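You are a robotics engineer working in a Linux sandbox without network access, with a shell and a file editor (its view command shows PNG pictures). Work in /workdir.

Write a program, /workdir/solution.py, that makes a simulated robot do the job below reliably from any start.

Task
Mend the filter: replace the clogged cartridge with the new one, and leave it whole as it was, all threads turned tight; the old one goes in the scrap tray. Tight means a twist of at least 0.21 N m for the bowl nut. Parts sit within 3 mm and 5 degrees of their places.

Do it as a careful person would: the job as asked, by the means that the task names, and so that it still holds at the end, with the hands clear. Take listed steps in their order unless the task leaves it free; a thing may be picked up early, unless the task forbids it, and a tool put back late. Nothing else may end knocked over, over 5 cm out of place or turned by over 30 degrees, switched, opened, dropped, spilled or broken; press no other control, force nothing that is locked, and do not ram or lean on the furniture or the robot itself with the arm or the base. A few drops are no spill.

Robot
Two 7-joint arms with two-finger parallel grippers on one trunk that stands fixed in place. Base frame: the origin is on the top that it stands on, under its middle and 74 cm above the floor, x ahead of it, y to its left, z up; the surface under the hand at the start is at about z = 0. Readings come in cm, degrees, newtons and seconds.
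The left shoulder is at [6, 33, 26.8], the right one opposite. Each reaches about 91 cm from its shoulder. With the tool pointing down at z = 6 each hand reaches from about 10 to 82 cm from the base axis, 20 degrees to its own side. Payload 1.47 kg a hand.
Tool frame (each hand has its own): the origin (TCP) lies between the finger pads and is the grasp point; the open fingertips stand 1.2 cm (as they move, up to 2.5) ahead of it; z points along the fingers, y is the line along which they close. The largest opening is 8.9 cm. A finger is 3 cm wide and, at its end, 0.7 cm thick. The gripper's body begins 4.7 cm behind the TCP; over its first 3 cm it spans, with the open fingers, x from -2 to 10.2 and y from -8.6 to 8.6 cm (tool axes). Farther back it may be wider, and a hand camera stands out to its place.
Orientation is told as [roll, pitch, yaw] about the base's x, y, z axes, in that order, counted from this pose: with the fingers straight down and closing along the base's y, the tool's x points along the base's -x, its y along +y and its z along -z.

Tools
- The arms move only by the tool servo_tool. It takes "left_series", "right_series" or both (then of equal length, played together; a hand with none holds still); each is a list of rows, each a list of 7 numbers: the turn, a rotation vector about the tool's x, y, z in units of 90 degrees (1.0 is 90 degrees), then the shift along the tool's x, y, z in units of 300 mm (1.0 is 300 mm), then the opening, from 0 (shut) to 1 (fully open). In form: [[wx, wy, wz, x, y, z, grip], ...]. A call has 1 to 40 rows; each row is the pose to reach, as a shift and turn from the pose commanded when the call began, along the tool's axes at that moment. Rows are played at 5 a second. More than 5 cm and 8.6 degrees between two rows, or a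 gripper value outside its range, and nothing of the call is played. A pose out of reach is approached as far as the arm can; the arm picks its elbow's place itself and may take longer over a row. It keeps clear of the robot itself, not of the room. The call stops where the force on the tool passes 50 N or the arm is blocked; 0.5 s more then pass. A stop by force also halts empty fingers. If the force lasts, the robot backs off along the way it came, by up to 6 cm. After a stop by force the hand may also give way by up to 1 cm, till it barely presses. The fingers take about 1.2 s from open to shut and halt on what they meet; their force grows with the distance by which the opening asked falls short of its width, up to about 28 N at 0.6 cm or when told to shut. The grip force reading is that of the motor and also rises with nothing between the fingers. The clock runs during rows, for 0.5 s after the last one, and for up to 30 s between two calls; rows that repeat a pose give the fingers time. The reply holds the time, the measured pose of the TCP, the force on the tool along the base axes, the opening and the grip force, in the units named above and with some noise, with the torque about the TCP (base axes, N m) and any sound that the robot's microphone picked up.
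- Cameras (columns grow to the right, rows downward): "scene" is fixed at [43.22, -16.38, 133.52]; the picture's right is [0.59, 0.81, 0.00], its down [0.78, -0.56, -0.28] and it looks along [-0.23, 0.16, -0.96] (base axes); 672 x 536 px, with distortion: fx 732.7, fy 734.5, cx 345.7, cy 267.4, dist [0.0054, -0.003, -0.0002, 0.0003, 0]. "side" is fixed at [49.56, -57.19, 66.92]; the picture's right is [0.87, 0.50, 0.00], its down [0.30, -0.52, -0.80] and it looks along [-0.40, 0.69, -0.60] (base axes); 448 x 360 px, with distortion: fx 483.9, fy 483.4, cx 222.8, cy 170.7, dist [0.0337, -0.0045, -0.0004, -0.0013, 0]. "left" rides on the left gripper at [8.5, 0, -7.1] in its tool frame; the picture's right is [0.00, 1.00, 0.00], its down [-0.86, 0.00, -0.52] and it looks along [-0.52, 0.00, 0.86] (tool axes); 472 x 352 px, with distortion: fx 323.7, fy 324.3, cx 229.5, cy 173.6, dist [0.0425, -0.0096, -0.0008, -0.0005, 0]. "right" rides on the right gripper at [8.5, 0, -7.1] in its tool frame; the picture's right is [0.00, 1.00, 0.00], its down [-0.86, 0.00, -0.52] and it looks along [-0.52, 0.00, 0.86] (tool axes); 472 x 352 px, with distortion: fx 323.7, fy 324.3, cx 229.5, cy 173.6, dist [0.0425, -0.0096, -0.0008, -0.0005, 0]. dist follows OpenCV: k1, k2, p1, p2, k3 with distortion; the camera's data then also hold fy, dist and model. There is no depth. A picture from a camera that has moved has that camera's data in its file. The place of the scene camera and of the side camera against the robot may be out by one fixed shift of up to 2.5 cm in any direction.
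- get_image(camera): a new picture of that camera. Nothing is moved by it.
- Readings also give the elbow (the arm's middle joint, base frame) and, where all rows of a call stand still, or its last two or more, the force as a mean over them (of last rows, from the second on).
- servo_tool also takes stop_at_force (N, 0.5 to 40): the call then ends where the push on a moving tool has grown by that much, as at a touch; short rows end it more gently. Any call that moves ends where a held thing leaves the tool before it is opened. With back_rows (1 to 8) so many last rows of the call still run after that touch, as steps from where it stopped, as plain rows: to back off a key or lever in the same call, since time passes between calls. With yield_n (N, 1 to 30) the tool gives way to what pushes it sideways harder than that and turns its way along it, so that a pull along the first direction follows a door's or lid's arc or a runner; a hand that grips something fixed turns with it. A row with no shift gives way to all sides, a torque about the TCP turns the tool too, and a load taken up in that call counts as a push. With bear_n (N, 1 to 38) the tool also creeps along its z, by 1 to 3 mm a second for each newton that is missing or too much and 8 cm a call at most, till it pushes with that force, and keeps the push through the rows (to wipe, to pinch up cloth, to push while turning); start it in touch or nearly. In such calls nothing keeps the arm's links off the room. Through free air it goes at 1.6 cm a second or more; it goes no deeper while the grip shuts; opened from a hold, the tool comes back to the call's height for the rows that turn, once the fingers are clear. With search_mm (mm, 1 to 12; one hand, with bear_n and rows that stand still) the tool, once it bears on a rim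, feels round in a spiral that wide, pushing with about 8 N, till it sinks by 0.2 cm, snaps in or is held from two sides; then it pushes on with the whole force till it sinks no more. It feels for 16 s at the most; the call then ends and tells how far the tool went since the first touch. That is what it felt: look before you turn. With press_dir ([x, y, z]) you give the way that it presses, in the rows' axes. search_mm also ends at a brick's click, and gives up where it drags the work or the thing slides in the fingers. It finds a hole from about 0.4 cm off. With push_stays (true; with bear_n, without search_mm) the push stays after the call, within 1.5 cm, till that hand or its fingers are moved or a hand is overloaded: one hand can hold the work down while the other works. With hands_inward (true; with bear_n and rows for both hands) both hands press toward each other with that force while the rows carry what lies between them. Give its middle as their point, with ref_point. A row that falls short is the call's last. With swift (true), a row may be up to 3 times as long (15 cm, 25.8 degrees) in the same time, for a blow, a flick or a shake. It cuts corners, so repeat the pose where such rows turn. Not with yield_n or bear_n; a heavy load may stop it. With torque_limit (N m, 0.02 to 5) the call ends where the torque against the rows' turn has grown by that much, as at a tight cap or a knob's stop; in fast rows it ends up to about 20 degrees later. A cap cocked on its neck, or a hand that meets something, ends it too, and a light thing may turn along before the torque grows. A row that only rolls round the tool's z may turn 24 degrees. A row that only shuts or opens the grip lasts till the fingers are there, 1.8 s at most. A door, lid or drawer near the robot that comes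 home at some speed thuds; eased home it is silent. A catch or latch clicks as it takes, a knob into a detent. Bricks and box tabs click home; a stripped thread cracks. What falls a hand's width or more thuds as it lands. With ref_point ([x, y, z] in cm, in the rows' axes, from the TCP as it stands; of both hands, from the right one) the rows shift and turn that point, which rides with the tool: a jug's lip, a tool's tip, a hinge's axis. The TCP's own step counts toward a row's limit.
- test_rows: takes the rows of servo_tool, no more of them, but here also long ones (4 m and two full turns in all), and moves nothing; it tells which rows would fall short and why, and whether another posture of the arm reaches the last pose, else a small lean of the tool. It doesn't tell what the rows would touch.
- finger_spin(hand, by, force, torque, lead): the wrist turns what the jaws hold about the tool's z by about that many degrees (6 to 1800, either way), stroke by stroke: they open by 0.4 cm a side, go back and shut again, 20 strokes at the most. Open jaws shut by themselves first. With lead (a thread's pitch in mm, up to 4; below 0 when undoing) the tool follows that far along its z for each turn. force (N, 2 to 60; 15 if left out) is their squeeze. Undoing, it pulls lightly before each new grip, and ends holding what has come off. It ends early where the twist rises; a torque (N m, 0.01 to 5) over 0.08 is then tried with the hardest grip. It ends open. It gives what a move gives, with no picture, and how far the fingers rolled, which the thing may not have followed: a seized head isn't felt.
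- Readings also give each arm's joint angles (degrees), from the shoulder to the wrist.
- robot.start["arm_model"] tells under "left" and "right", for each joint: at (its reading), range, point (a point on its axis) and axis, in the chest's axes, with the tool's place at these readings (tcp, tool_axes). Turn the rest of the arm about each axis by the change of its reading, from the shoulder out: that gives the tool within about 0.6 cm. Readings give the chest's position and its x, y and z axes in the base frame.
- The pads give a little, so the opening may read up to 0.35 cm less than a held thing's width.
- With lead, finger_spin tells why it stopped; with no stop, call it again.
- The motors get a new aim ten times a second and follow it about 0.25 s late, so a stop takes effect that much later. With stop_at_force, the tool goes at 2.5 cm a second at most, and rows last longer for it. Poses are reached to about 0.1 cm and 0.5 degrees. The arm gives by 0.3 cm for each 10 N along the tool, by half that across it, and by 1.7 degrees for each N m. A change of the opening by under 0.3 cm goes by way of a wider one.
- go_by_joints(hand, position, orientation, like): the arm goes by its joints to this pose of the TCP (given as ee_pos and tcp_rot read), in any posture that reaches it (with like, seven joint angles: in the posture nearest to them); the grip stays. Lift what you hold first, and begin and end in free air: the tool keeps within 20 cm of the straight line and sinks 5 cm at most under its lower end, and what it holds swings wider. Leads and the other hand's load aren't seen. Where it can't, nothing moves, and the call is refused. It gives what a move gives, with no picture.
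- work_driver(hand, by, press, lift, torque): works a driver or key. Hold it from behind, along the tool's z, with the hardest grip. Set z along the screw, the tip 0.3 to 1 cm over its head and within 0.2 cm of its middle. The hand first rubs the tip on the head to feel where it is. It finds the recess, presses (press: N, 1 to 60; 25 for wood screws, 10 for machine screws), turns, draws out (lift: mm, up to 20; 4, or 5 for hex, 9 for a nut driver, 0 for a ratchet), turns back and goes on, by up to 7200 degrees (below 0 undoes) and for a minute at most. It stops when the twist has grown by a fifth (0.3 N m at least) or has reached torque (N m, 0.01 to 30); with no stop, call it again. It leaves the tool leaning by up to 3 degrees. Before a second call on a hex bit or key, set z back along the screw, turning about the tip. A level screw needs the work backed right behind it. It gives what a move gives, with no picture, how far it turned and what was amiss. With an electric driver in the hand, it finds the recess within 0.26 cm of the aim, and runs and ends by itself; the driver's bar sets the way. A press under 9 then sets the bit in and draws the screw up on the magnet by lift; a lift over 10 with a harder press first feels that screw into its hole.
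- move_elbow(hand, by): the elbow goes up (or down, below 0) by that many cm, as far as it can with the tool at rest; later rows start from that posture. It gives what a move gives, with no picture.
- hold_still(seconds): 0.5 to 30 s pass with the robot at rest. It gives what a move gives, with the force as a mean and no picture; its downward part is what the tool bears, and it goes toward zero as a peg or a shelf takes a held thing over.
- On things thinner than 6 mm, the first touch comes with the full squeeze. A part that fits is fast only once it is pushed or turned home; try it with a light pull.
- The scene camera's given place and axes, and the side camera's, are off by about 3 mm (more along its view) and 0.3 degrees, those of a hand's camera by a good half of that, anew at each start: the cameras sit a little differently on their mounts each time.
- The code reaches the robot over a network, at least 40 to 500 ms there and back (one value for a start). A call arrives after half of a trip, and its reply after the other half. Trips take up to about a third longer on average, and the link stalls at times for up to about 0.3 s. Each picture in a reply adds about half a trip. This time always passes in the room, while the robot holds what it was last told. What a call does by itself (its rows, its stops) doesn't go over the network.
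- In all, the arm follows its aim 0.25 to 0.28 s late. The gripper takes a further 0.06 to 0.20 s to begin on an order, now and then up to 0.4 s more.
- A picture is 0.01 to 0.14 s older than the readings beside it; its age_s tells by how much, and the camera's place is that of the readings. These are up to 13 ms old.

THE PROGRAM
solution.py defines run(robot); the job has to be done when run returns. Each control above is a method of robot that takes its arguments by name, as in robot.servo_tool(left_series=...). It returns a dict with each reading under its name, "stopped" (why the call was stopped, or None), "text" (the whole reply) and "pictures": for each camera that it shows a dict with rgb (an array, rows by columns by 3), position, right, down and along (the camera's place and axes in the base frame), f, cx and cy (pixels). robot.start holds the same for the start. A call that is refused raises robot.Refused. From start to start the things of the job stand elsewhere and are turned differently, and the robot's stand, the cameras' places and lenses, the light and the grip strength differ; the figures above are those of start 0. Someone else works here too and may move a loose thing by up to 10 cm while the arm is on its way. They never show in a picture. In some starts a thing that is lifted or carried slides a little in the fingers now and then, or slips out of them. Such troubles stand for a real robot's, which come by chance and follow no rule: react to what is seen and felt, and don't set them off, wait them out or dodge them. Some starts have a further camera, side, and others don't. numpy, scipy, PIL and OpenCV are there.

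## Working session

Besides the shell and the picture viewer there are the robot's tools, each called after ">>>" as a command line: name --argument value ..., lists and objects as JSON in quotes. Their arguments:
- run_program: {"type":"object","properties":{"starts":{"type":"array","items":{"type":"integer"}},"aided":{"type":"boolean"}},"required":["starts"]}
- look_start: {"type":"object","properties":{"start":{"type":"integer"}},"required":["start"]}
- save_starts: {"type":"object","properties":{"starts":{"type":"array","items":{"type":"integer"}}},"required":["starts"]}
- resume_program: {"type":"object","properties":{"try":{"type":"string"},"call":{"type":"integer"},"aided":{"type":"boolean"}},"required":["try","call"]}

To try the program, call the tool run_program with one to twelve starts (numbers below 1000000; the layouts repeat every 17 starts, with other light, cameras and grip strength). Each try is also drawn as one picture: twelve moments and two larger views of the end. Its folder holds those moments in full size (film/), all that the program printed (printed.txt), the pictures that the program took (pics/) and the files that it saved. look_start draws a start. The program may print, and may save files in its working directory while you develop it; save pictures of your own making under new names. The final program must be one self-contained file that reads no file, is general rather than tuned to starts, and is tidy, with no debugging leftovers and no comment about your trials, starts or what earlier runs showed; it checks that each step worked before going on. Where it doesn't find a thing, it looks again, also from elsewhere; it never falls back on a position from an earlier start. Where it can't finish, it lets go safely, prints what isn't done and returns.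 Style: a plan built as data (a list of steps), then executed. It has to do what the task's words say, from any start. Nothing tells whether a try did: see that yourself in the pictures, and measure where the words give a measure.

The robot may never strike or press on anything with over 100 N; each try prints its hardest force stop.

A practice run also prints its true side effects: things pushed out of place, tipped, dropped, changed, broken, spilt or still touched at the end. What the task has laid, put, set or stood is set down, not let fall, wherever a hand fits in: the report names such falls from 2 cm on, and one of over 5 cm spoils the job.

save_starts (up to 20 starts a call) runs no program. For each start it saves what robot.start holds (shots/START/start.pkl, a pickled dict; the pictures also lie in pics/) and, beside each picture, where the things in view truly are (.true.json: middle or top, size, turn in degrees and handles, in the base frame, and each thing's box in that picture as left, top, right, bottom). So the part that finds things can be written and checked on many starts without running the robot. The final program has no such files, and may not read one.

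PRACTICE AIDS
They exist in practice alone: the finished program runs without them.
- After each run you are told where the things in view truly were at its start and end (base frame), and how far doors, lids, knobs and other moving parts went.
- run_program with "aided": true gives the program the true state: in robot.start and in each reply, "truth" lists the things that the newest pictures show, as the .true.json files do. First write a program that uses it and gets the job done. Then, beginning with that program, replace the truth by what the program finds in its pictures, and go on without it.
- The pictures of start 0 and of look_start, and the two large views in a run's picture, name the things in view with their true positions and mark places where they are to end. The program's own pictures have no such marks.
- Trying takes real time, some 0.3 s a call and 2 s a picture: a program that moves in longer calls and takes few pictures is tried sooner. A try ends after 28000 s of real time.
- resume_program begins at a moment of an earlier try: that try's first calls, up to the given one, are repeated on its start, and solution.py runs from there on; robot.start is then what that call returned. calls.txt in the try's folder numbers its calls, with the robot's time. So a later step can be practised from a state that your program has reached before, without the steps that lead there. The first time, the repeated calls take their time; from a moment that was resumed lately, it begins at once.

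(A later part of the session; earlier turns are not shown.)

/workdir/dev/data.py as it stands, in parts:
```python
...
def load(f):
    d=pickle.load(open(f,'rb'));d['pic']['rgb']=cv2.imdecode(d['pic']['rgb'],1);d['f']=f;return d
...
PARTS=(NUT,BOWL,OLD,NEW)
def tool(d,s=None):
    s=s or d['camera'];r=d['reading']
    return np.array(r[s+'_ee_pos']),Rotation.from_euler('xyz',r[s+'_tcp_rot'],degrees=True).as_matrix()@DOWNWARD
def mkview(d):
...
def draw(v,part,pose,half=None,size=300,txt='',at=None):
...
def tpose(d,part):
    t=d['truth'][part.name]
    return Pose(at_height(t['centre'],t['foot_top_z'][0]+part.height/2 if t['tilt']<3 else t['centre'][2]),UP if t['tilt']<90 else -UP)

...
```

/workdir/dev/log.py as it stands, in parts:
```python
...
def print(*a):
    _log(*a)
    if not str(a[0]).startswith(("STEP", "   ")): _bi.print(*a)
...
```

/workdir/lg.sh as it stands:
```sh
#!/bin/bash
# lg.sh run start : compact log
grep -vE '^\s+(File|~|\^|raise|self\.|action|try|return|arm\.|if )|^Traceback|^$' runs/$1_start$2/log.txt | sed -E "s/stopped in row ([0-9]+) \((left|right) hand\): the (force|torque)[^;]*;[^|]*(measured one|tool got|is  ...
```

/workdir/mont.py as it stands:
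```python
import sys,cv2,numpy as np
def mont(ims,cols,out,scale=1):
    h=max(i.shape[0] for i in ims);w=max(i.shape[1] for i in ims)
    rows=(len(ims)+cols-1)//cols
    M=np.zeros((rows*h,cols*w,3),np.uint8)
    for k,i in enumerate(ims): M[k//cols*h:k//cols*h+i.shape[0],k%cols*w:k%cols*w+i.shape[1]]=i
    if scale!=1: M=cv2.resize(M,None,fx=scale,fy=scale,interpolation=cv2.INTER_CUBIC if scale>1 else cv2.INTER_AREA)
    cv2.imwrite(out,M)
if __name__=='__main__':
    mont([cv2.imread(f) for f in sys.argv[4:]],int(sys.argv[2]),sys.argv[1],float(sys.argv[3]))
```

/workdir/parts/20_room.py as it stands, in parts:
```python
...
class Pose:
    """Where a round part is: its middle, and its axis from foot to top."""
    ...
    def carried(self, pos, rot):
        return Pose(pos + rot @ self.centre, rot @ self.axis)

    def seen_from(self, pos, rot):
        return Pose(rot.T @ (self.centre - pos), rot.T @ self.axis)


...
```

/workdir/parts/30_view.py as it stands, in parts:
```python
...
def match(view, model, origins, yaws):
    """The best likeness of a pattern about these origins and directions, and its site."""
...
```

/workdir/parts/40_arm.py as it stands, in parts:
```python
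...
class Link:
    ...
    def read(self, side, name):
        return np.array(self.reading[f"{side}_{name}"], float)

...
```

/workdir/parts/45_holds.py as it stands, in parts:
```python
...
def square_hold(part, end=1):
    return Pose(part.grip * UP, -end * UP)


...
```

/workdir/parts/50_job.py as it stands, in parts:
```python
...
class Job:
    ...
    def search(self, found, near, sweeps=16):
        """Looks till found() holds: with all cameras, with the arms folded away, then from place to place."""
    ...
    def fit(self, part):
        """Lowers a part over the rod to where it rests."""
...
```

```bash
cd /workdir; ./lg.sh 021 4 | grep -E '^ |STEP|cpu|REFUS|search' | cut -c1-190
```

```text
STEP find the filter and the scrap tray
 survey scene [ 24.25 -30.4 ]y271 [25.15 -8.4 ]y90 [ 42.28 -45.23]y281
STEP find the new cartridge
2 None image scene cpu 3.3
 survey scene [ 24.25 -30.4 ]y271 [25.15 -8.4 ]y90 [ 42.28 -45.23]y281 (new car [ 20.85 -47.24 2.75][0.01 0. 1. ]r)
3 7.8 go_by r [29.05,-54.87,23.24] [6.4,-4.4,50.0] F[-1.0,-0.1,0.6] T0.01 w8.9/0.2 q[-54,-24,7,139,7,73,80] dq 1 cpu 1.2
 locate right new car -> [ 20.45 -46.83 2.67][ 0. -0.01 1. ]
STEP measure where the filter stands
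7 14.9 go_by r [31.3,-52.4,23.09] [-0.9,-10.5,116.5] F[-0.6,-0.3,-0.8] T-0.01 w8.9/0.0 q[-42,-22,0,137,5,75,21] dq 2 cpu 1.4
 nut [ 24. -30. 0.] [-0. -0.02 0.11 -0. 0. 0. ]
 nut [ 23.95 -30.01 0. ] [ 0.05 0.02 0.05 -0.12 0.04 0.03]
STEP unscrew the bowl nut and set it aside
 on_rod left bowl nu -> [ 23.97 -30.03 11.19][0. 0. 1.]
 in_hand left bowl nu -> [-0.37 0. 2.21][-0. 0. -1.]
 survey scene [ 23.95 -30.01]y271 [24.85 -8.01]y90 [ 41.98 -44.84]y281 (new car [ 20.15 -46.44 2.67][ 0. -0.01 1. ])
169 272.4 go_by r [35.71,-23.31,53.18] [-4.4,5.4,174.0] F[0.8,1.5,0.2] T0.02 w8.9/0.0 q[14,-24,2,90,3,108,22] dq 1 cpu 2.2
 in_hand left bowl nu -> [-0.23 0. 2.1 ][-0. 0. -1.]
 locate left bowl nu -> [ 9.94 -16.04 0.85][-0. -0.01 1. ]
STEP lift off the bowl and set it aside
 on_rod left filter -> [ 23.86 -29.98 7.01][-0. -0. 1.]
 in_hand left filter -> [-0.02 0. 3.2 ][ 0. 0. -1.]
 survey scene [ 23.95 -30.01]y271 [24.85 -8.01]y90 [ 41.98 -44.84]y281 (new car [ 20.15 -46.44 2.67][ 0. -0.01 1. ]) (bowl nu [ 9.94 -16.04 0.85][-0. -0.01 1. ])
 in_hand left filter -> [-0.04 0. 3.21][-0. 0. -1.]
 locate left filter -> [ 41.98 -11.97 3.02][-0. -0.01 1. ]
STEP put the clogged cartridge in the scrap tray
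 survey scene [ 23.95 -30.01]y271 [24.85 -8.01]y90 [ 41.98 -44.84]y281 (new car [ 20.15 -46.44 2.67][ 0. -0.01 1. ]) (bowl nu [ 9.94 -16.04 0.85][-0. -0.01 1. ]) (filter [ 41.98 -11.97 3.02]
202 336.9 go_by l [27.41,-19.22,10.42] [-10.0,-2.9,-171.9] F[0.4,-0.3,-0.5] T-0.03 w7.61/0.1 q[64,34,5,90,-2,67,77] dq 0 cpu 2.1
 on_rod left clogged -> [ 23.91 -29.99 6.62][-0. 0. 1.]
 in_hand left clogged -> [-0.13 0. 2.95][-0. 0. -1.]
 survey left [ 23.95 -30.01]y271 [24.85 -8.01]y90 [ 41.98 -44.84]y281 (new car [ 20.15 -46.44 2.67][ 0. -0.01 1. ]) (bowl nu [ 9.94 -16.04 0.85][-0. -0.01 1. ]) (filter [ 41.98 -11.97 3.02][
 in_hand left clogged -> [-0.1 0. 2.99][-0. 0. -1.]
 locate left clogged -> [24.95 -8.04 3.06][-0. -0. 1.]
 survey left [ 23.95 -30.01]y271 [24.85 -8.01]y90 [ 41.98 -44.84]y281 (new car [ 20.15 -46.44 2.67][ 0. -0.01 1. ]) (bowl nu [ 9.94 -16.04 0.85][-0. -0.01 1. ]) (filter [ 41.98 -11.97 3.02][
222 None image scene cpu 1.0
 survey scene [ 23.95 -30.01]y271 [24.85 -8.01]y90 [ 41.98 -44.84]y281 (new car [ 20.15 -46.44 2.67][ 0. -0.01 1. ]) (bowl nu [ 9.94 -16.04 0.85][-0. -0.01 1. ]) (filter [ 41.98 -11.97 3.02]
STEP fit the new cartridge
223 376.8 servo r [-0.06,-10.56,53.96] [0.2,0.0,-95.7] F[0.3,-0.1,-0.2] T-0.01 w6.07/0.1 cpu 1.1
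 locate right new car -> [ 20.44 -46.72 2.64][-0. -0. 1.]
 locate right new car -> [ 20.42 -46.72 2.64][-0. -0. 1.]
 in_hand right new car -> [-0.03 0. 2.67][ 0. 0. -1.]
 survey scene [ 23.95 -30.01]y271 [24.85 -8.01]y90 [ 41.98 -44.84]y281 (bowl nu [ 9.94 -16.04 0.85][-0. -0.01 1. ]) (filter [ 41.98 -11.97 3.02][-0. -0.01 1. ]) (clogged [24.95 -8.04 3.06][-
241 413.0 go_by r [32.85,-58.25,18.43] [-29.0,-10.9,23.7] F[-0.3,0.0,0.1] T0.01 w3.88/27.4 q[24,-24,-45,145,124,-36,-2] dq 1 new ca[33.8,-59.2,16.2] y-20 t31 cpu 3.5
 in_hand right new car -> [0.02 0. 2.62][ 0. 0. -1.]
 locate right new car -> [41.9 1.98 2.66][0. 0. 1.]
 locate left new car -> [41.75 1.91 2.6 ][-0. -0. 1.]
 locate left new car -> None
 survey scene [ 23.95 -30.01]y271 [24.85 -8.01]y90 [ 41.98 -44.84]y281 (bowl nu [ 9.94 -16.04 0.85][-0. -0.01 1. ]) (filter [ 41.98 -11.97 3.02][-0. -0.01 1. ]) (clogged [24.95 -8.04 3.06][-
265 None image side cpu 4.0
 survey side [ 23.95 -30.01]y271 [25.9 -6.76]y269 [ 41.98 -44.84]y281 (bowl nu [ 9.94 -16.04 0.85][-0. -0.01 1. ]) (filter [ 41.98 -11.97 3.02][-0. -0.01 1. ]) (clogged [24.95 -8.04 3.06][-0
266 459.1 go_by l [52.88,6.12,12.04] [0.0,-0.2,-139.8] F[-0.3,-0.6,0.2] T-0.06 w6.1/0.0 q[30,20,0,109,0,51,70] dq 0 cpu 2.3
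 locate left new car -> [50.61 4.19 2.62][ 0. -0. 1.]
 locate left new car -> [50.6 4.18 2.61][ 0.01 -0. 1. ]
 locate left new car -> [50.62 4.18 2.62][ 0. -0. 1.]
 in_hand left new car -> [-0.07 -0. 2.79][ 0. 0. -1.]
 in_hand left new car -> [-0.13 -0. 2.75][ 0. 0. -1.]
 in_hand left new car -> [-0.06 -0. 2.75][ 0. 0. -1.]
 on_rod left new car -> [ 23.93 -30.01 6.53][-0. -0. 1.]
STEP fit the bowl
 locate left filter -> [ 42. -11.96 3.01][-0. -0.01 1. ]
 locate left filter -> [ 41.97 -11.97 3.01][ 0. -0. 1.]
 in_hand left filter -> [ 0.05 -0. 2.98][ 0. -0. -1.]
 in_hand left filter -> [0.09 0. 2.97][ 0. -0. -1.]
 in_hand left filter -> [0.08 0. 2.94][ 0. -0. -1.]
 in_hand left filter -> [0.19 0. 2.85][ 0. -0. -1.]
321 552.0 servo l [23.88,-30.06,10.01] [-0.3,0.3,-169.9] F[-0.6,-0.7,0.6] T0.0 w5.64/27.4 {'search_mm': 4,'bear_n': 6} STOP the left tool went since the first touch: [0.02,0.06,-1.52] | stop
 on_rod left filter -> [ 23.94 -30.05 6.98][ 0. -0. 1.]
STEP set the bowl nut on its thread
 locate left bowl nu -> [ 9.97 -16.04 0.85][-0. 0. 1.]
 locate left bowl nu -> [ 9.97 -16.06 0.86][-0. 0. 1.]
 in_hand left bowl nu -> [-0.13 -0. 2.04][-0. -0. -1.]
 in_hand left bowl nu -> [-0.15 -0. 2.05][-0. 0. -1.]
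 in_hand left bowl nu -> [-0.19 0. 2.03][-0. 0. -1.]
 in_hand left bowl nu -> [-0.03 0. 1.98][-0. -0. -1.]
354 606.3 servo l [23.99,-29.93,13.64] [0.3,-0.1,110.1] F[-0.4,0.2,-0.1] T-0.03 w2.96/27.2 {'search_mm': 4,'bear_n': 6} STOP the left tool went since the first touch: [-0.02,0.31,-0.72] | st
 on_rod left bowl nu -> [ 23.97 -30.02 11.83][-0. 0. 1.]
STEP turn the bowl nut tight
 on_rod left bowl nu -> [ 23.99 -30.04 11.83][-0. -0. 1.]
 twist -> 0.0
 twist -> 0.0
 twist -> -0.0
 twist -> -0.0
 twist -> -0.1
 twist -> 0.0
 twist -> 0.1
 twist -> 0.0
 twist -> 0.1
 twist -> 0.1
 twist -> 0.0
 twist -> 0.1
 twist -> 0.1
 twist -> 0.1
 twist -> 0.2
 twist -> 0.2
 twist -> 0.1
 twist -> 0.2
 twist -> 0.1
 twist -> 0.1
 twist -> 0.1
 twist -> -0.0
 twist -> 0.1
 twist -> 0.1
 twist -> 0.0
 twist -> 0.0
 twist -> -0.1
 twist -> -0.0
 twist -> -0.1
 twist -> 0.2
 twist -> 0.1
 twist -> 0.2
 twist -> 0.1
 twist -> 0.1
 twist -> 0.1
 twist -> -0.0
 twist -> 0.2
 twist -> 0.1
 twist -> 0.1
 twist -> -0.0
 twist -> -0.1
 twist -> -0.0
 twist -> -0.1
 twist -> 0.1
 twist -> 0.0
 twist -> 0.1
 twist -> 0.1
 twist -> 0.1
 twist -> 0.1
 twist -> 0.0
 twist -> -0.0
 twist -> -0.1
 twist -> -0.0
 twist -> 0.2
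 twist -> 0.3
 twist -> 0.1
 on_rod left bowl nu -> [ 23.95 -29.98 11.13][-0. 0. 1.]
STEP take the hands clear
```

View /workdir/runs/021_start4/film.png

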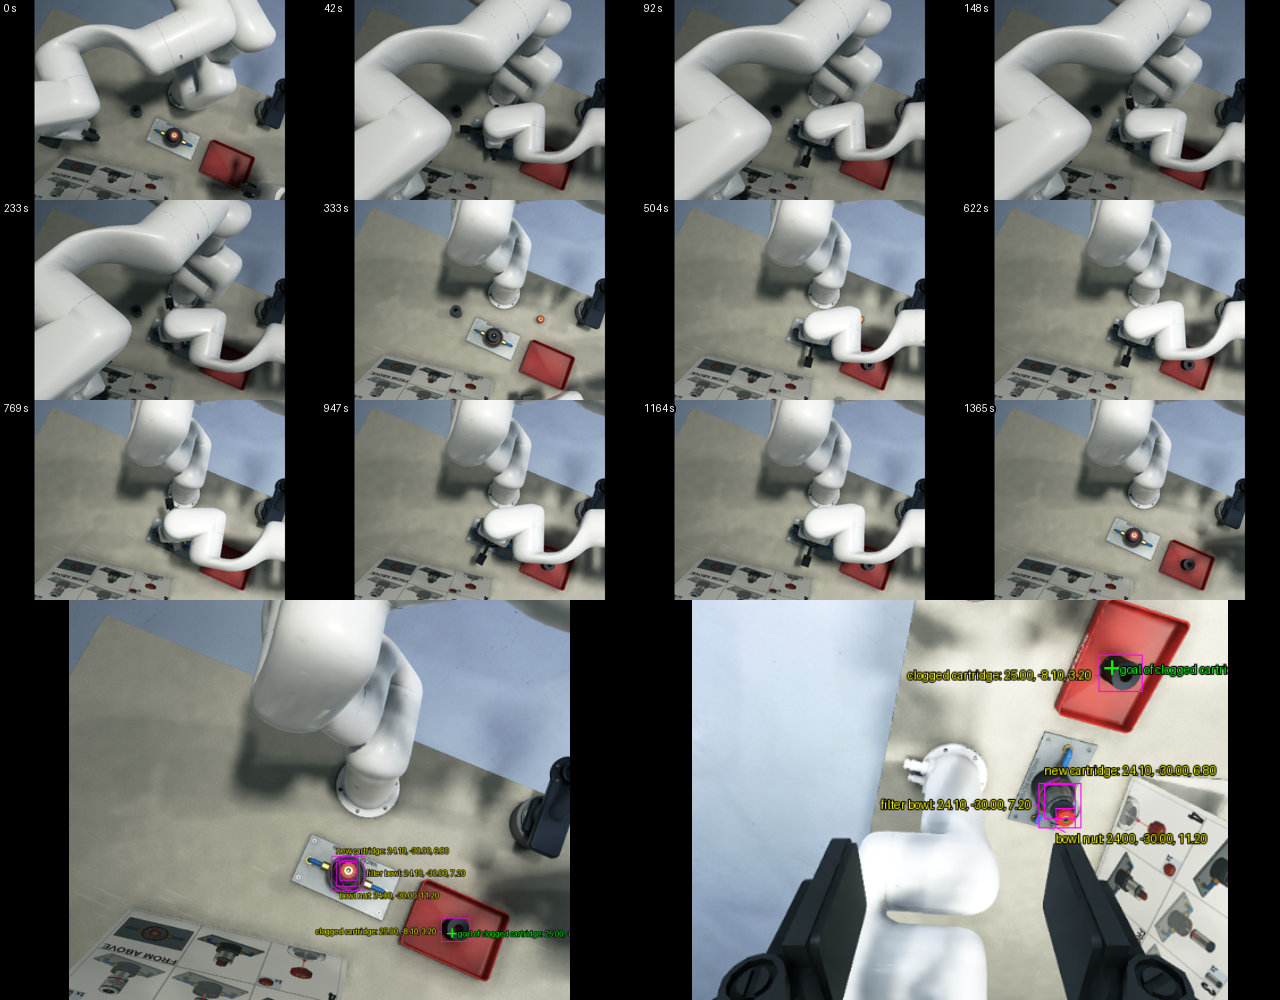

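```bash
cd /workdir && cat > dev/tw.py <<'E'
import re,sys
L=open(f'runs/{sys.argv[1]}_start{sys.argv[2]}/log.txt').read().split('STEP turn the bowl nut tight')[-1].split('\n')
out=[]
for l in L:
    m=re.match(r'(\d+) (\S+) (\w+) \w \[(.*?)\] \[(.*?)\] F\[(.*?)\] T(\S+) w(\S+)(.*)',l)
    if not m: continue
    n,t,c,p,r,F,T,w,rest=m.groups();y=re.search(r'bowl n\[(.*?)\] y(-?\d+)',rest)
    if c=='hold_': out[-1]+=' '+T+(f'(y{y[2]})' if y else '')
    elif float(w.split('/')[1])>10: out.append(f"{n} {p.replace(' ','')} r{r.split(', ')[2]} F{F.replace(' ','')} w{w} {'STOP' if 'STOP' in rest else ''} {'y'+y[2]+' z'+y[1].split(', ')[2] if y else ''} T {T}")
print('\n'.join(out[-int(sys.argv[3]):]))
E
python3 dev/tw.py 021 4 72; python3 dev/tw.py 021 5 18; grep -E '^(321|354) ' runs/021_start4/log.txt
```

```text
465 23.99,-30.01,13.02 r34.9 F2.5,1.0,0.7 w2.97/27.8  y-17 z11.2 T -0.04
470 23.98,-30.0,13.12 r-175.0 F0.6,1.7,0.6 w2.98/27.5   T 0.0
471 23.99,-29.98,13.11 r124.1 F0.0,-0.4,-0.4 w2.98/27.9 STOP y-78 z11.2 T -0.01
479 23.99,-30.0,13.1 r-176.1 F0.7,-0.5,0.5 w2.98/27.7   T -0.02
480 23.99,-30.0,13.1 r-178.6 F-0.3,-0.4,0.4 w2.98/27.4  y-80 z11.2 T 0.05 0.02 0.02 0.08 0.04 -0.02
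486 23.99,-30.0,13.1 r178.3 F1.6,0.9,0.6 w2.98/28.3  y-83 z11.2 T 0.09 0.06 0.01 0.01 0.01 0.02
492 23.99,-30.0,13.1 r175.2 F0.5,1.4,1.2 w2.98/28.3  y-86 z11.2 T 0.11 0.05 0.0 -0.03 -0.02 -0.04
498 23.99,-29.99,13.1 r172.2 F-1.4,-1.8,0.7 w2.98/28.3  y-89 z11.2 T 0.15 0.01 -0.04 -0.01 -0.1 -0.04
504 24.01,-30.0,13.09 r169.5 F0.7,3.5,0.8 w2.88/27.8   T 0.12 0.05 -0.05 -0.06 -0.03 -0.06
510 23.99,-30.0,13.08 r166.3 F-0.6,1.0,-0.3 w2.88/27.9  y-91 z11.2 T 0.11 0.05 0.06 -0.04 0.02 -0.01
516 23.99,-30.0,13.07 r163.4 F-2.6,3.6,1.7 w2.88/27.9  y-94 z11.2 T 0.23 0.1 0.1 0.1 0.09 0.01
522 23.99,-30.01,13.07 r160.6 F-2.9,6.5,0.9 w2.88/28.3  y-96 z11.2 T 0.26 0.17(y-97) 0.0 0.08 -0.04 0.01
528 23.99,-30.01,13.07 r158.0 F-0.4,5.3,1.0 w2.88/27.9  y-98 z11.2 T 0.26 0.15(y-99) 0.13 0.07 0.03 0.02
534 23.99,-30.01,13.07 r154.8 F-1.9,5.9,-1.0 w2.88/27.9  y-101 z11.2 T 0.26 0.07 0.11(y-102) 0.0 0.11 0.03
540 24.0,-30.01,13.06 r151.7 F-1.3,4.7,0.9 w2.89/28.0  y-104 z11.2 T 0.41 0.21 0.03 0.0 0.09 0.03
551 23.97,-30.01,13.11 r-175.2 F0.9,-3.4,-0.4 w2.94/28.1   T -0.01
552 24.09,-30.0,13.11 r-177.0 F2.1,-0.5,-0.3 w2.94/28.2 STOP y-101 z11.2 T -0.26
559 23.92,-29.99,13.03 r-176.9 F-1.7,-0.7,-0.6 w2.87/27.6   T 0.03
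560 23.92,-29.99,13.03 r-178.9 F-2.4,-1.4,0.5 w2.87/27.7  y-103 z11.2 T 0.42 0.07 0.19 0.06 0.18 0.02
566 23.92,-29.99,13.01 r178.1 F-1.1,2.4,1.7 w2.93/28.4  y-106 z11.2 T 0.42 0.19 0.11 0.18 0.11 0.09
572 23.92,-29.98,12.98 r175.2 F-0.2,-2.1,0.2 w2.93/27.3  y-108 z11.2 T 0.42 0.15 0.19(y-109) 0.18 0.12 0.13
578 23.94,-29.99,12.95 r172.2 F0.6,-2.1,-0.3 w2.93/27.9  y-111 z11.2 T 0.42 0.16 0.24 0.16 0.0 0.14
584 23.95,-29.99,12.94 r169.3 F0.4,-1.5,0.3 w2.93/28.0  y-113 z11.2 T 0.46 0.17 0.22(y-114) 0.12 0.23 0.15
590 23.95,-29.98,12.93 r165.8 F1.4,-6.0,0.2 w2.93/27.8  y-116 z11.2 T 0.3 0.15 0.06 0.21 0.26 0.08
596 23.94,-29.97,12.94 r163.6 F1.1,-2.9,1.0 w2.93/27.2  y-118 z11.2 T 0.57 0.29 0.31 0.06 0.14 0.2
602 23.95,-29.96,12.93 r160.6 F1.6,-5.0,-0.7 w2.93/27.7  y-120 z11.2 T 0.58 0.39 0.16(y-121) 0.05 0.05 0.14
608 23.95,-29.96,12.93 r157.1 F0.8,-2.0,-0.6 w2.96/27.6   T 0.51 0.14 0.08 0.07 -0.02 0.16
614 23.98,-29.97,12.92 r154.0 F1.2,-2.5,-0.1 w2.96/28.1   T 0.47 0.19 0.07 0.2 0.14 0.13
620 23.94,-29.95,12.93 r151.2 F2.9,-3.5,-1.4 w2.99/27.8  y-122 z11.2 T 0.39 0.12 0.11 -0.11 -0.11 -0.01
633 23.91,-30.0,13.11 r-174.6 F1.0,0.0,-0.1 w2.98/28.1   T 0.0
634 23.85,-30.0,13.1 r-175.3 F-0.9,1.1,1.0 w2.98/27.7 STOP  T 0.03
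640 23.93,-30.0,13.09 r-175.2 F-0.4,-0.7,0.0 w2.93/28.1   T 0.03
641 23.92,-30.01,13.08 r-177.4 F-1.7,3.1,1.0 w3.0/27.4   T 0.42 0.26 0.11 0.15 0.09 0.08
647 23.96,-30.02,12.99 r179.7 F-1.9,3.1,0.6 w3.0/27.8   T 0.38 0.19 0.12 0.05 0.12 0.06
653 23.91,-30.0,12.93 r176.5 F-1.8,4.1,-0.4 w3.0/28.1   T 0.35 0.12 0.09 0.02 -0.05 -0.03
659 23.93,-29.99,12.92 r173.6 F-1.8,3.0,-0.4 w2.97/27.9   T 0.26 0.11 0.06 0.02 0.04 0.0
665 23.92,-29.99,12.92 r170.4 F-3.1,7.3,-0.3 w2.97/27.9  y-123 z11.2 T 0.12 0.01(y-122) -0.09 -0.09 -0.01 -0.06
671 23.91,-29.97,12.92 r167.2 F-2.1,3.1,-0.5 w2.9/28.2   T 0.16 0.03 -0.11 0.01 -0.03 -0.1
677 23.93,-29.98,12.93 r164.8 F-1.6,0.7,0.1 w2.9/28.2   T 0.32 0.18 -0.05 -0.12 -0.07 -0.1
683 23.92,-29.97,12.94 r162.0 F-1.7,0.6,0.3 w2.91/27.6   T 0.43 0.12 0.24(y-123) 0.18 0.0(y-122) 0.21(y-123)
689 23.94,-29.98,12.94 r159.3 F-2.9,2.9,0.9 w2.92/28.1   T 0.6 0.24 0.01 0.15 0.09 0.02
695 23.98,-29.99,12.94 r155.9 F-0.7,3.0,-0.2 w2.94/27.8  y-124 z11.2 T 0.53 0.08 0.17 0.08 0.33 0.29
701 23.99,-30.0,12.93 r152.9 F-0.6,3.9,-0.3 w2.94/27.4   T 0.31 0.13 0.24 0.12 0.16 0.08
707 23.96,-29.98,12.93 r149.8 F0.3,5.3,-0.3 w2.94/27.6   T 0.35 0.1 0.2 0.07 -0.05 0.1
713 23.96,-29.97,12.93 r146.7 F-1.1,2.7,-0.5 w3.0/27.9   T 0.37 0.21 0.19 0.09 -0.04 -0.12
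719 23.98,-29.99,12.93 r143.6 F-0.9,3.3,-0.2 w3.0/27.3  y-125 z11.2 T 0.34 0.04 -0.05 0.05 -0.04 -0.15
730 23.95,-30.01,13.03 r-174.8 F-0.8,0.2,2.4 w2.97/28.1   T 0.16
731 23.91,-30.0,12.94 r-175.3 F0.2,-1.0,-0.1 w2.97/28.1 STOP  T -0.11
739 23.94,-30.01,13.02 r-174.7 F-0.5,-1.6,0.7 w2.94/27.9   T 0.08
740 23.95,-30.01,12.99 r-176.9 F-1.0,2.0,0.5 w2.94/27.5   T 0.41 0.22 0.25 0.29 0.19 0.05
746 23.92,-30.02,12.95 r179.8 F-2.4,3.1,-0.6 w2.94/27.6   T 0.4 0.14 0.09 0.1 0.15 0.18
752 23.98,-30.02,12.93 r177.0 F-3.4,4.1,-0.2 w2.99/28.5   T 0.36 0.22 0.11 -0.06 0.13 0.0
758 24.05,-30.01,12.92 r173.7 F-0.4,3.5,0.9 w2.99/28.4  y-126 z11.2 T 0.31 0.22 -0.04 0.08 -0.05 -0.08
764 23.97,-29.99,12.92 r170.8 F-2.1,2.7,-0.4 w2.95/27.5   T 0.29 0.19 -0.08 -0.16 0.05 -0.15
770 24.03,-30.01,12.92 r167.5 F-1.9,1.4,-0.2 w2.95/28.2   T 0.2 0.21 -0.1 0.0 -0.02 -0.05
776 24.12,-30.03,12.92 r164.4 F-1.7,2.6,1.3 w2.9/28.4   T 0.09 -0.11(y-125) -0.17 0.02 -0.2 -0.06
782 24.13,-30.04,12.92 r161.8 F0.4,0.0,0.6 w2.9/28.4   T 0.16 0.05 0.13 0.06 -0.16 -0.17
788 24.16,-30.05,12.93 r159.0 F0.3,1.1,0.0 w2.87/27.7   T 0.47 0.04 0.02 0.26 0.21 -0.01
801 23.93,-30.02,13.06 r-174.6 F-0.8,0.3,0.0 w2.91/28.3   T -0.02
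802 23.97,-30.0,12.95 r-175.5 F1.5,0.3,0.3 w2.96/27.5 STOP  T -0.11
807 23.97,-30.01,13.12 r-175.3 F-0.1,0.0,0.2 w2.96/28.2   T 0.07
808 23.95,-30.01,13.12 r-177.4 F0.9,0.6,1.2 w2.96/27.9  y-126 z11.2 T 0.45 0.23 0.17 0.14 0.11 0.11
814 23.91,-30.0,13.05 r179.6 F1.6,0.7,1.7 w2.96/27.8   T 0.43 0.25 0.0 0.07 0.18 0.12
820 23.91,-30.0,12.96 r176.2 F-1.0,0.8,0.1 w3.0/27.8   T 0.35 0.02 0.07 0.05 0.08 -0.09
826 23.89,-29.99,12.95 r173.3 F-0.2,2.9,0.1 w3.0/28.2   T 0.39 0.06 -0.03 0.02 0.09 0.09
832 23.85,-29.98,12.93 r170.3 F0.4,1.6,-0.8 w3.0/28.2   T 0.22 0.22 0.06 -0.17 -0.08 0.01
838 23.87,-29.97,12.92 r167.0 F-2.4,1.5,-0.4 w2.96/27.2   T 0.23 -0.03 -0.02 -0.12 0.04 0.0
844 23.92,-29.98,12.94 r164.1 F-1.9,0.3,-0.3 w2.96/27.8   T 0.21 -0.12 -0.14 -0.18 -0.01 -0.08
850 23.96,-29.99,12.99 r161.4 F0.2,-2.7,-1.4 w2.93/27.7   T 0.36 -0.04 0.1 -0.01 -0.15 -0.24
856 23.94,-29.99,12.97 r158.4 F3.1,-2.1,-3.9 w2.87/27.7   T 0.18 0.39 -0.02 0.0 0.23 0.2
862 23.9,-29.97,12.96 r155.9 F-0.4,4.7,0.4 w2.92/27.5   T 0.5 0.32(y-127) 0.39 0.25 0.08 0.27
868 23.85,-29.94,12.96 r152.4 F-0.1,4.5,-0.6 w2.96/27.7   T 0.47 0.28 0.13 0.23 0.08 0.0
501 44.97,10.98,12.95 r168.4 F-2.3,4.7,-0.7 w2.93/27.7  y98 z11.2 T 0.56 0.18 0.25(y97) 0.21 0.25 0.18
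507 44.98,10.98,12.94 r165.5 F-2.4,4.6,-0.7 w2.95/28.2   T 0.49 0.22 0.37 0.17 0.06 0.27
513 45.01,10.98,12.93 r162.1 F1.9,0.3,-0.6 w2.95/27.9   T 0.27 0.04(y96) 0.32 0.14 0.05 0.01
519 44.97,10.99,12.94 r159.0 F1.3,1.3,-3.1 w3.02/28.1   T 0.22 0.21 0.21 0.13 -0.03 0.01
525 44.97,10.99,12.95 r156.3 F-0.6,2.1,-3.6 w3.02/27.9   T 0.37 0.14 0.26 0.06 -0.04 0.03
531 44.96,11.0,12.95 r153.1 F-0.5,3.0,-3.5 w3.02/28.1   T 0.3 0.31 0.09 -0.05 0.01 0.09
537 44.97,10.99,12.95 r149.9 F-0.5,2.5,-4.6 w2.97/27.6   T 0.3 0.09 0.19 -0.08 -0.15 -0.09
546 45.0,10.99,13.09 r-174.5 F-1.5,2.1,1.5 w3.02/27.6   T -0.1
547 44.95,10.98,13.1 r-176.3 F1.1,1.1,0.1 w3.02/27.9 STOP  T -0.38
551 45.06,11.01,13.06 r-175.6 F1.1,1.2,1.1 w3.02/28.1   T -0.01
552 45.07,11.0,13.05 r-178.1 F-2.4,3.2,1.0 w3.02/27.4   T 0.3 0.15 0.03 -0.08 -0.03 0.01
558 45.08,11.0,12.97 r179.0 F-2.3,2.1,-0.5 w2.97/27.8   T 0.3 0.07 0.15 -0.15 0.06 -0.08
564 45.06,10.97,12.94 r176.1 F-1.0,1.1,0.4 w2.97/28.4   T 0.19 -0.1 -0.11 -0.27 -0.19 -0.04
570 45.0,10.99,12.92 r173.1 F-3.0,3.2,-0.3 w2.92/27.9   T 0.36 0.04 0.05 -0.17 -0.03 0.01
576 45.01,10.98,12.93 r170.3 F-0.1,0.0,0.8 w2.87/27.8   T 0.47 0.08 0.07 -0.06 0.23 0.09
582 45.03,10.99,12.93 r167.5 F0.9,-1.2,-0.3 w2.92/28.3  y95 z11.2 T 0.43 0.3 0.09 0.17 0.32 0.11
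588 45.04,10.98,12.93 r164.7 F1.6,-2.1,0.7 w2.92/27.7   T 0.51 0.3(y94) 0.06 0.28 0.31 0.06
594 45.0,10.99,12.91 r161.4 F-2.4,0.2,0.2 w2.97/28.1   T 0.47 0.42 0.12 0.09 0.29 0.1
321 552.0 servo l [23.88, -30.06, 10.01] [-0.3, 0.3, -169.9] F[-0.6, -0.7, 0.6] T0.0 w5.64/27.4  {'search_mm': 4, 'bear_n': 6} STOP the left tool went since the first touch: [0.02, 0.06, -1.52] | stopped in row 3 (left hand): it sank and bears again, or is held from two sides; the  filter[24.1, -30.0, 7.2] y-80 t0
354 606.3 servo l [23.99, -29.93, 13.64] [0.3, -0.1, 110.1] F[-0.4, 0.2, -0.1] T-0.03 w2.96/27.2  {'search_mm': 4, 'bear_n': 6} STOP the left tool went since the first touch: [-0.02, 0.31, -0.72] | stopped in row 3 (left hand): it sank and bears again, or is held from two sides; the bowl n[24.0, -30.0, 11.8] y-76 t0 cpu 1.1
```

```bash
cd /workdir && ./lg.sh 021 4 | awk '$1>=306 && $1<=322 || $1>=334 && $1<=356' | grep -v '^ \|STEP' | cut -c1-150; cat > dev/inh.py <<'E'
exec(open('dev/data.py').read())
ims=[]
for f in sys.argv[1:]:
    d=load(f);v=mkview(d);p,R=tool(d)
    part=min(PARTS,key=lambda q:norm(np.array(d['truth'][q.name]['centre'])-(p+R[:,2]*q.grip))+abs(2*q.radius-d['reading'][d['camera']+'_grip_width']))
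    q,ps=fit(v,part,square_hold(part).carried(p,R),(.5,.5,8),.8)
    q2,p2=fit(v,part,Pose(ps.centre,-R[:,2]),(.5,.5,.01),.3)
    t=tpose(d,part).seen_from(p,R).centre
    ims.append(draw(v,part,p2,size=420,txt=f'{f[-14:-4]} q{q:.2f} {q2:.2f}\n{p2.seen_from(p,R).centre}\ntrue{t}'))
cv2.imwrite('v/a.png',np.vstack([np.hstack((ims[k:k+3]+[ims[0]*0]*3)[:3]) for k in range(0,len(ims),3)]))
E
ls runs/021_start4/v03[0-5]*
```

```text
306 None image left 
307 529.9 go_by l [35.1,-21.99,16.69] [-0.4,-0.2,-159.0] F[-0.3,0.2,-0.8] T-0.01 w5.64/27.6 q[68,33,-7,81,5,66,80] dq 1 filter[35.3,-21.9,13.8] y-69 t
308 531.4 go_by l [23.9,-29.98,20.43] [-0.1,0.2,-170.0] F[0.0,-0.7,-1.0] T-0.02 w5.64/27.9 q[81,40,-11,64,7,76,81] dq 2 filter[24.1,-29.9,17.6] y-80 t
309 None image left filter[24.2,-30.0,17.6] y-80 t0
310 533.4 servo l [23.86,-30.17,19.87] [0.0,0.1,-170.0] F[0.8,-0.1,-0.1] T0.0 w5.64/27.9 sf8 filter[24.1,-30.1,17.0] y-80 t0
311 534.5 servo l [23.82,-30.01,19.73] [0.0,0.1,-170.0] F[-1.0,-0.1,-0.9] T0.02 w5.64/27.3 filter[24.0,-30.0,16.9] y-80 t0
312 None image left filter[24.1,-30.0,16.9] y-80 t0
313 536.7 servo l [23.85,-30.12,18.23] [0.0,0.1,-170.0] F[0.6,0.1,-0.5] T-0.02 w5.64/27.3 sf8 filter[24.1,-30.1,15.4] y-80 t0
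314 537.8 servo l [23.93,-29.95,18.21] [0.0,0.1,-170.0] F[0.9,-0.1,0.0] T-0.01 w5.64/27.5 filter[24.2,-29.9,15.4] y-80 t0
315 538.9 servo l [23.81,-30.04,18.21] [0.0,0.2,-170.0] F[-0.5,-0.1,-0.4] T-0.04 w5.64/27.7 filter[24.0,-30.0,15.3] y-80 t0
316 540.0 servo l [23.95,-29.98,18.28] [0.0,0.1,-170.0] F[0.5,0.1,-0.5] T0.0 w5.64/28.1 filter[24.2,-29.9,15.4] y-80 t0
317 541.1 servo l [23.93,-29.98,18.27] [0.0,0.1,-170.0] F[-0.9,-0.5,-0.8] T-0.01 w5.64/27.7 
318 545.2 servo l [23.84,-29.96,12.08] [0.0,0.1,-170.0] F[-0.2,-0.4,0.2] T0.02 w5.64/27.8 sf4 filter[24.0,-29.9,9.2] y-80 t0
319 547.8 servo l [23.86,-30.05,11.54] [-0.1,0.1,-170.0] F[-0.9,-0.8,-0.1] T0.04 w5.64/27.4 sf3 STOP row8 
320 None image left filter[24.2,-30.0,8.8] y-80 t0
321 552.0 servo l [23.88,-30.06,10.01] [-0.3,0.3,-169.9] F[-0.6,-0.7,0.6] T0.0 w5.64/27.4 {'search_mm': 4,'bear_n': 6} STOP the left tool went since t
322 553.1 servo l [23.87,-30.08,10.01] [-0.3,0.3,-170.0] F[0.1,0.7,0.4] T-0.01 w5.64/26.9 sf4 
334 572.2 servo l [9.96,-16.1,2.73] [-0.2,-0.2,164.9] F[-0.4,-0.5,-0.4] T0.0 w5.14/0.0 sf5 
335 573.9 servo l [9.97,-16.11,2.76] [-0.2,-0.2,164.9] F[-1.0,0.2,0.3] T-0.01 w2.96/28.3 
336 577.6 servo l [10.02,-16.13,9.87] [-0.2,-0.2,164.9] F[0.6,0.4,-1.0] T-0.03 w2.96/28.1 sf15 bowl n[10.1,-16.1,8.0] y-20 t0
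337 None image left 
338 580.1 go_by l [15.19,-23.07,14.18] [0.3,-0.4,143.7] F[-0.5,-0.2,0.4] T-0.04 w2.96/27.2 q[80,24,1,100,0,56,44] dq 3 bowl n[15.2,-23.1,12.3] y-41 t1
339 581.7 go_by l [20.91,-27.71,18.34] [0.4,-0.4,122.3] F[-0.7,0.6,-0.5] T0.02 w2.96/27.8 q[76,33,0,79,1,68,18] dq 2 bowl n[20.9,-27.8,16.4] y-63 t1
340 583.2 go_by l [24.02,-30.0,17.02] [0.0,0.0,110.1] F[-0.3,-0.6,-0.4] T-0.02 w2.96/27.7 q[80,41,-10,68,6,71,1] dq 2 bowl n[24.0,-30.1,15.1] y-75 t0
341 None image left bowl n[24.0,-30.1,15.2] y-75 t0
342 585.8 servo l [23.94,-30.1,16.62] [-0.1,0.0,110.1] F[0.5,0.3,-0.4] T0.0 w2.96/27.9 sf8 bowl n[24.0,-30.2,14.7] y-75 t0
343 586.9 servo l [24.05,-30.04,16.58] [-0.1,0.0,110.1] F[-0.6,0.5,0.5] T0.0 w2.96/28.0 bowl n[24.1,-30.1,14.7] y-75 t0
344 588.0 servo l [23.98,-30.16,16.55] [-0.1,-0.1,110.1] F[0.5,0.5,-0.5] T-0.03 w2.96/27.4 bowl n[24.0,-30.2,14.7] y-75 t0
345 None image left bowl n[24.0,-30.2,14.8] y-75 t0
346 590.9 servo l [24.03,-30.27,15.09] [-0.1,0.0,110.1] F[-1.1,0.4,-0.5] T0.02 w2.96/28.2 sf8 bowl n[24.0,-30.3,13.2] y-75 t0
347 592.0 servo l [24.03,-30.27,15.07] [-0.1,0.0,110.1] F[-0.3,-0.6,-0.1] T-0.02 w2.96/28.2 
348 593.2 servo l [23.96,-30.19,15.07] [-0.1,0.0,110.1] F[0.5,-0.3,-0.8] T0.01 w2.96/27.7 bowl n[24.0,-30.2,13.2] y-75 t0
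349 594.3 servo l [24.04,-30.05,15.08] [-0.1,0.0,110.1] F[0.1,0.6,-0.8] T-0.02 w2.96/27.9 bowl n[24.1,-30.1,13.2] y-75 t0
350 595.5 servo l [23.98,-30.17,15.06] [-0.1,0.0,110.1] F[-0.1,0.1,-0.8] T-0.01 w2.96/27.8 bowl n[24.0,-30.2,13.2] y-75 t0
351 596.6 servo l [23.98,-30.18,15.06] [-0.1,0.0,110.1] F[0.2,-0.5,-0.3] T0.03 w2.96/28.2 sf4 
352 599.1 servo l [23.98,-30.15,14.36] [-0.1,-0.1,110.1] F[0.6,0.5,0.8] T-0.01 w2.96/27.7 sf3 STOP row8 
353 None image left 
354 606.3 servo l [23.99,-29.93,13.64] [0.3,-0.1,110.1] F[-0.4,0.2,-0.1] T-0.03 w2.96/27.2 {'search_mm': 4,'bear_n': 6} STOP the left tool went since 
355 607.5 servo l [23.99,-29.93,13.64] [0.3,-0.1,110.1] F[-0.6,-0.1,0.6] T-0.02 w2.96/27.8 sf4 
356 609.1 servo l [23.99,-29.94,13.64] [0.3,-0.1,110.2] F[-0.3,0.8,0.3] T-0.01 w2.96/27.9 sf3 STOP row3 
runs/021_start4/v0300_left.pkl
runs/021_start4/v0302_left.pkl
runs/021_start4/v0306_left.pkl
runs/021_start4/v0309_left.pkl
runs/021_start4/v0312_left.pkl
runs/021_start4/v0320_left.pkl
runs/021_start4/v0326_left.pkl
runs/021_start4/v0331_left.pkl
runs/021_start4/v0333_left.pkl
runs/021_start4/v0337_left.pkl
runs/021_start4/v0341_left.pkl
runs/021_start4/v0345_left.pkl
runs/021_start4/v0353_left.pkl
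runs/021_start4/v0359_left.pkl
```

```bash
cd /workdir && python3 dev/inh.py runs/021_start4/v0{337,345,353,309,312,320}_left.pkl
```

```text
(no output)
```

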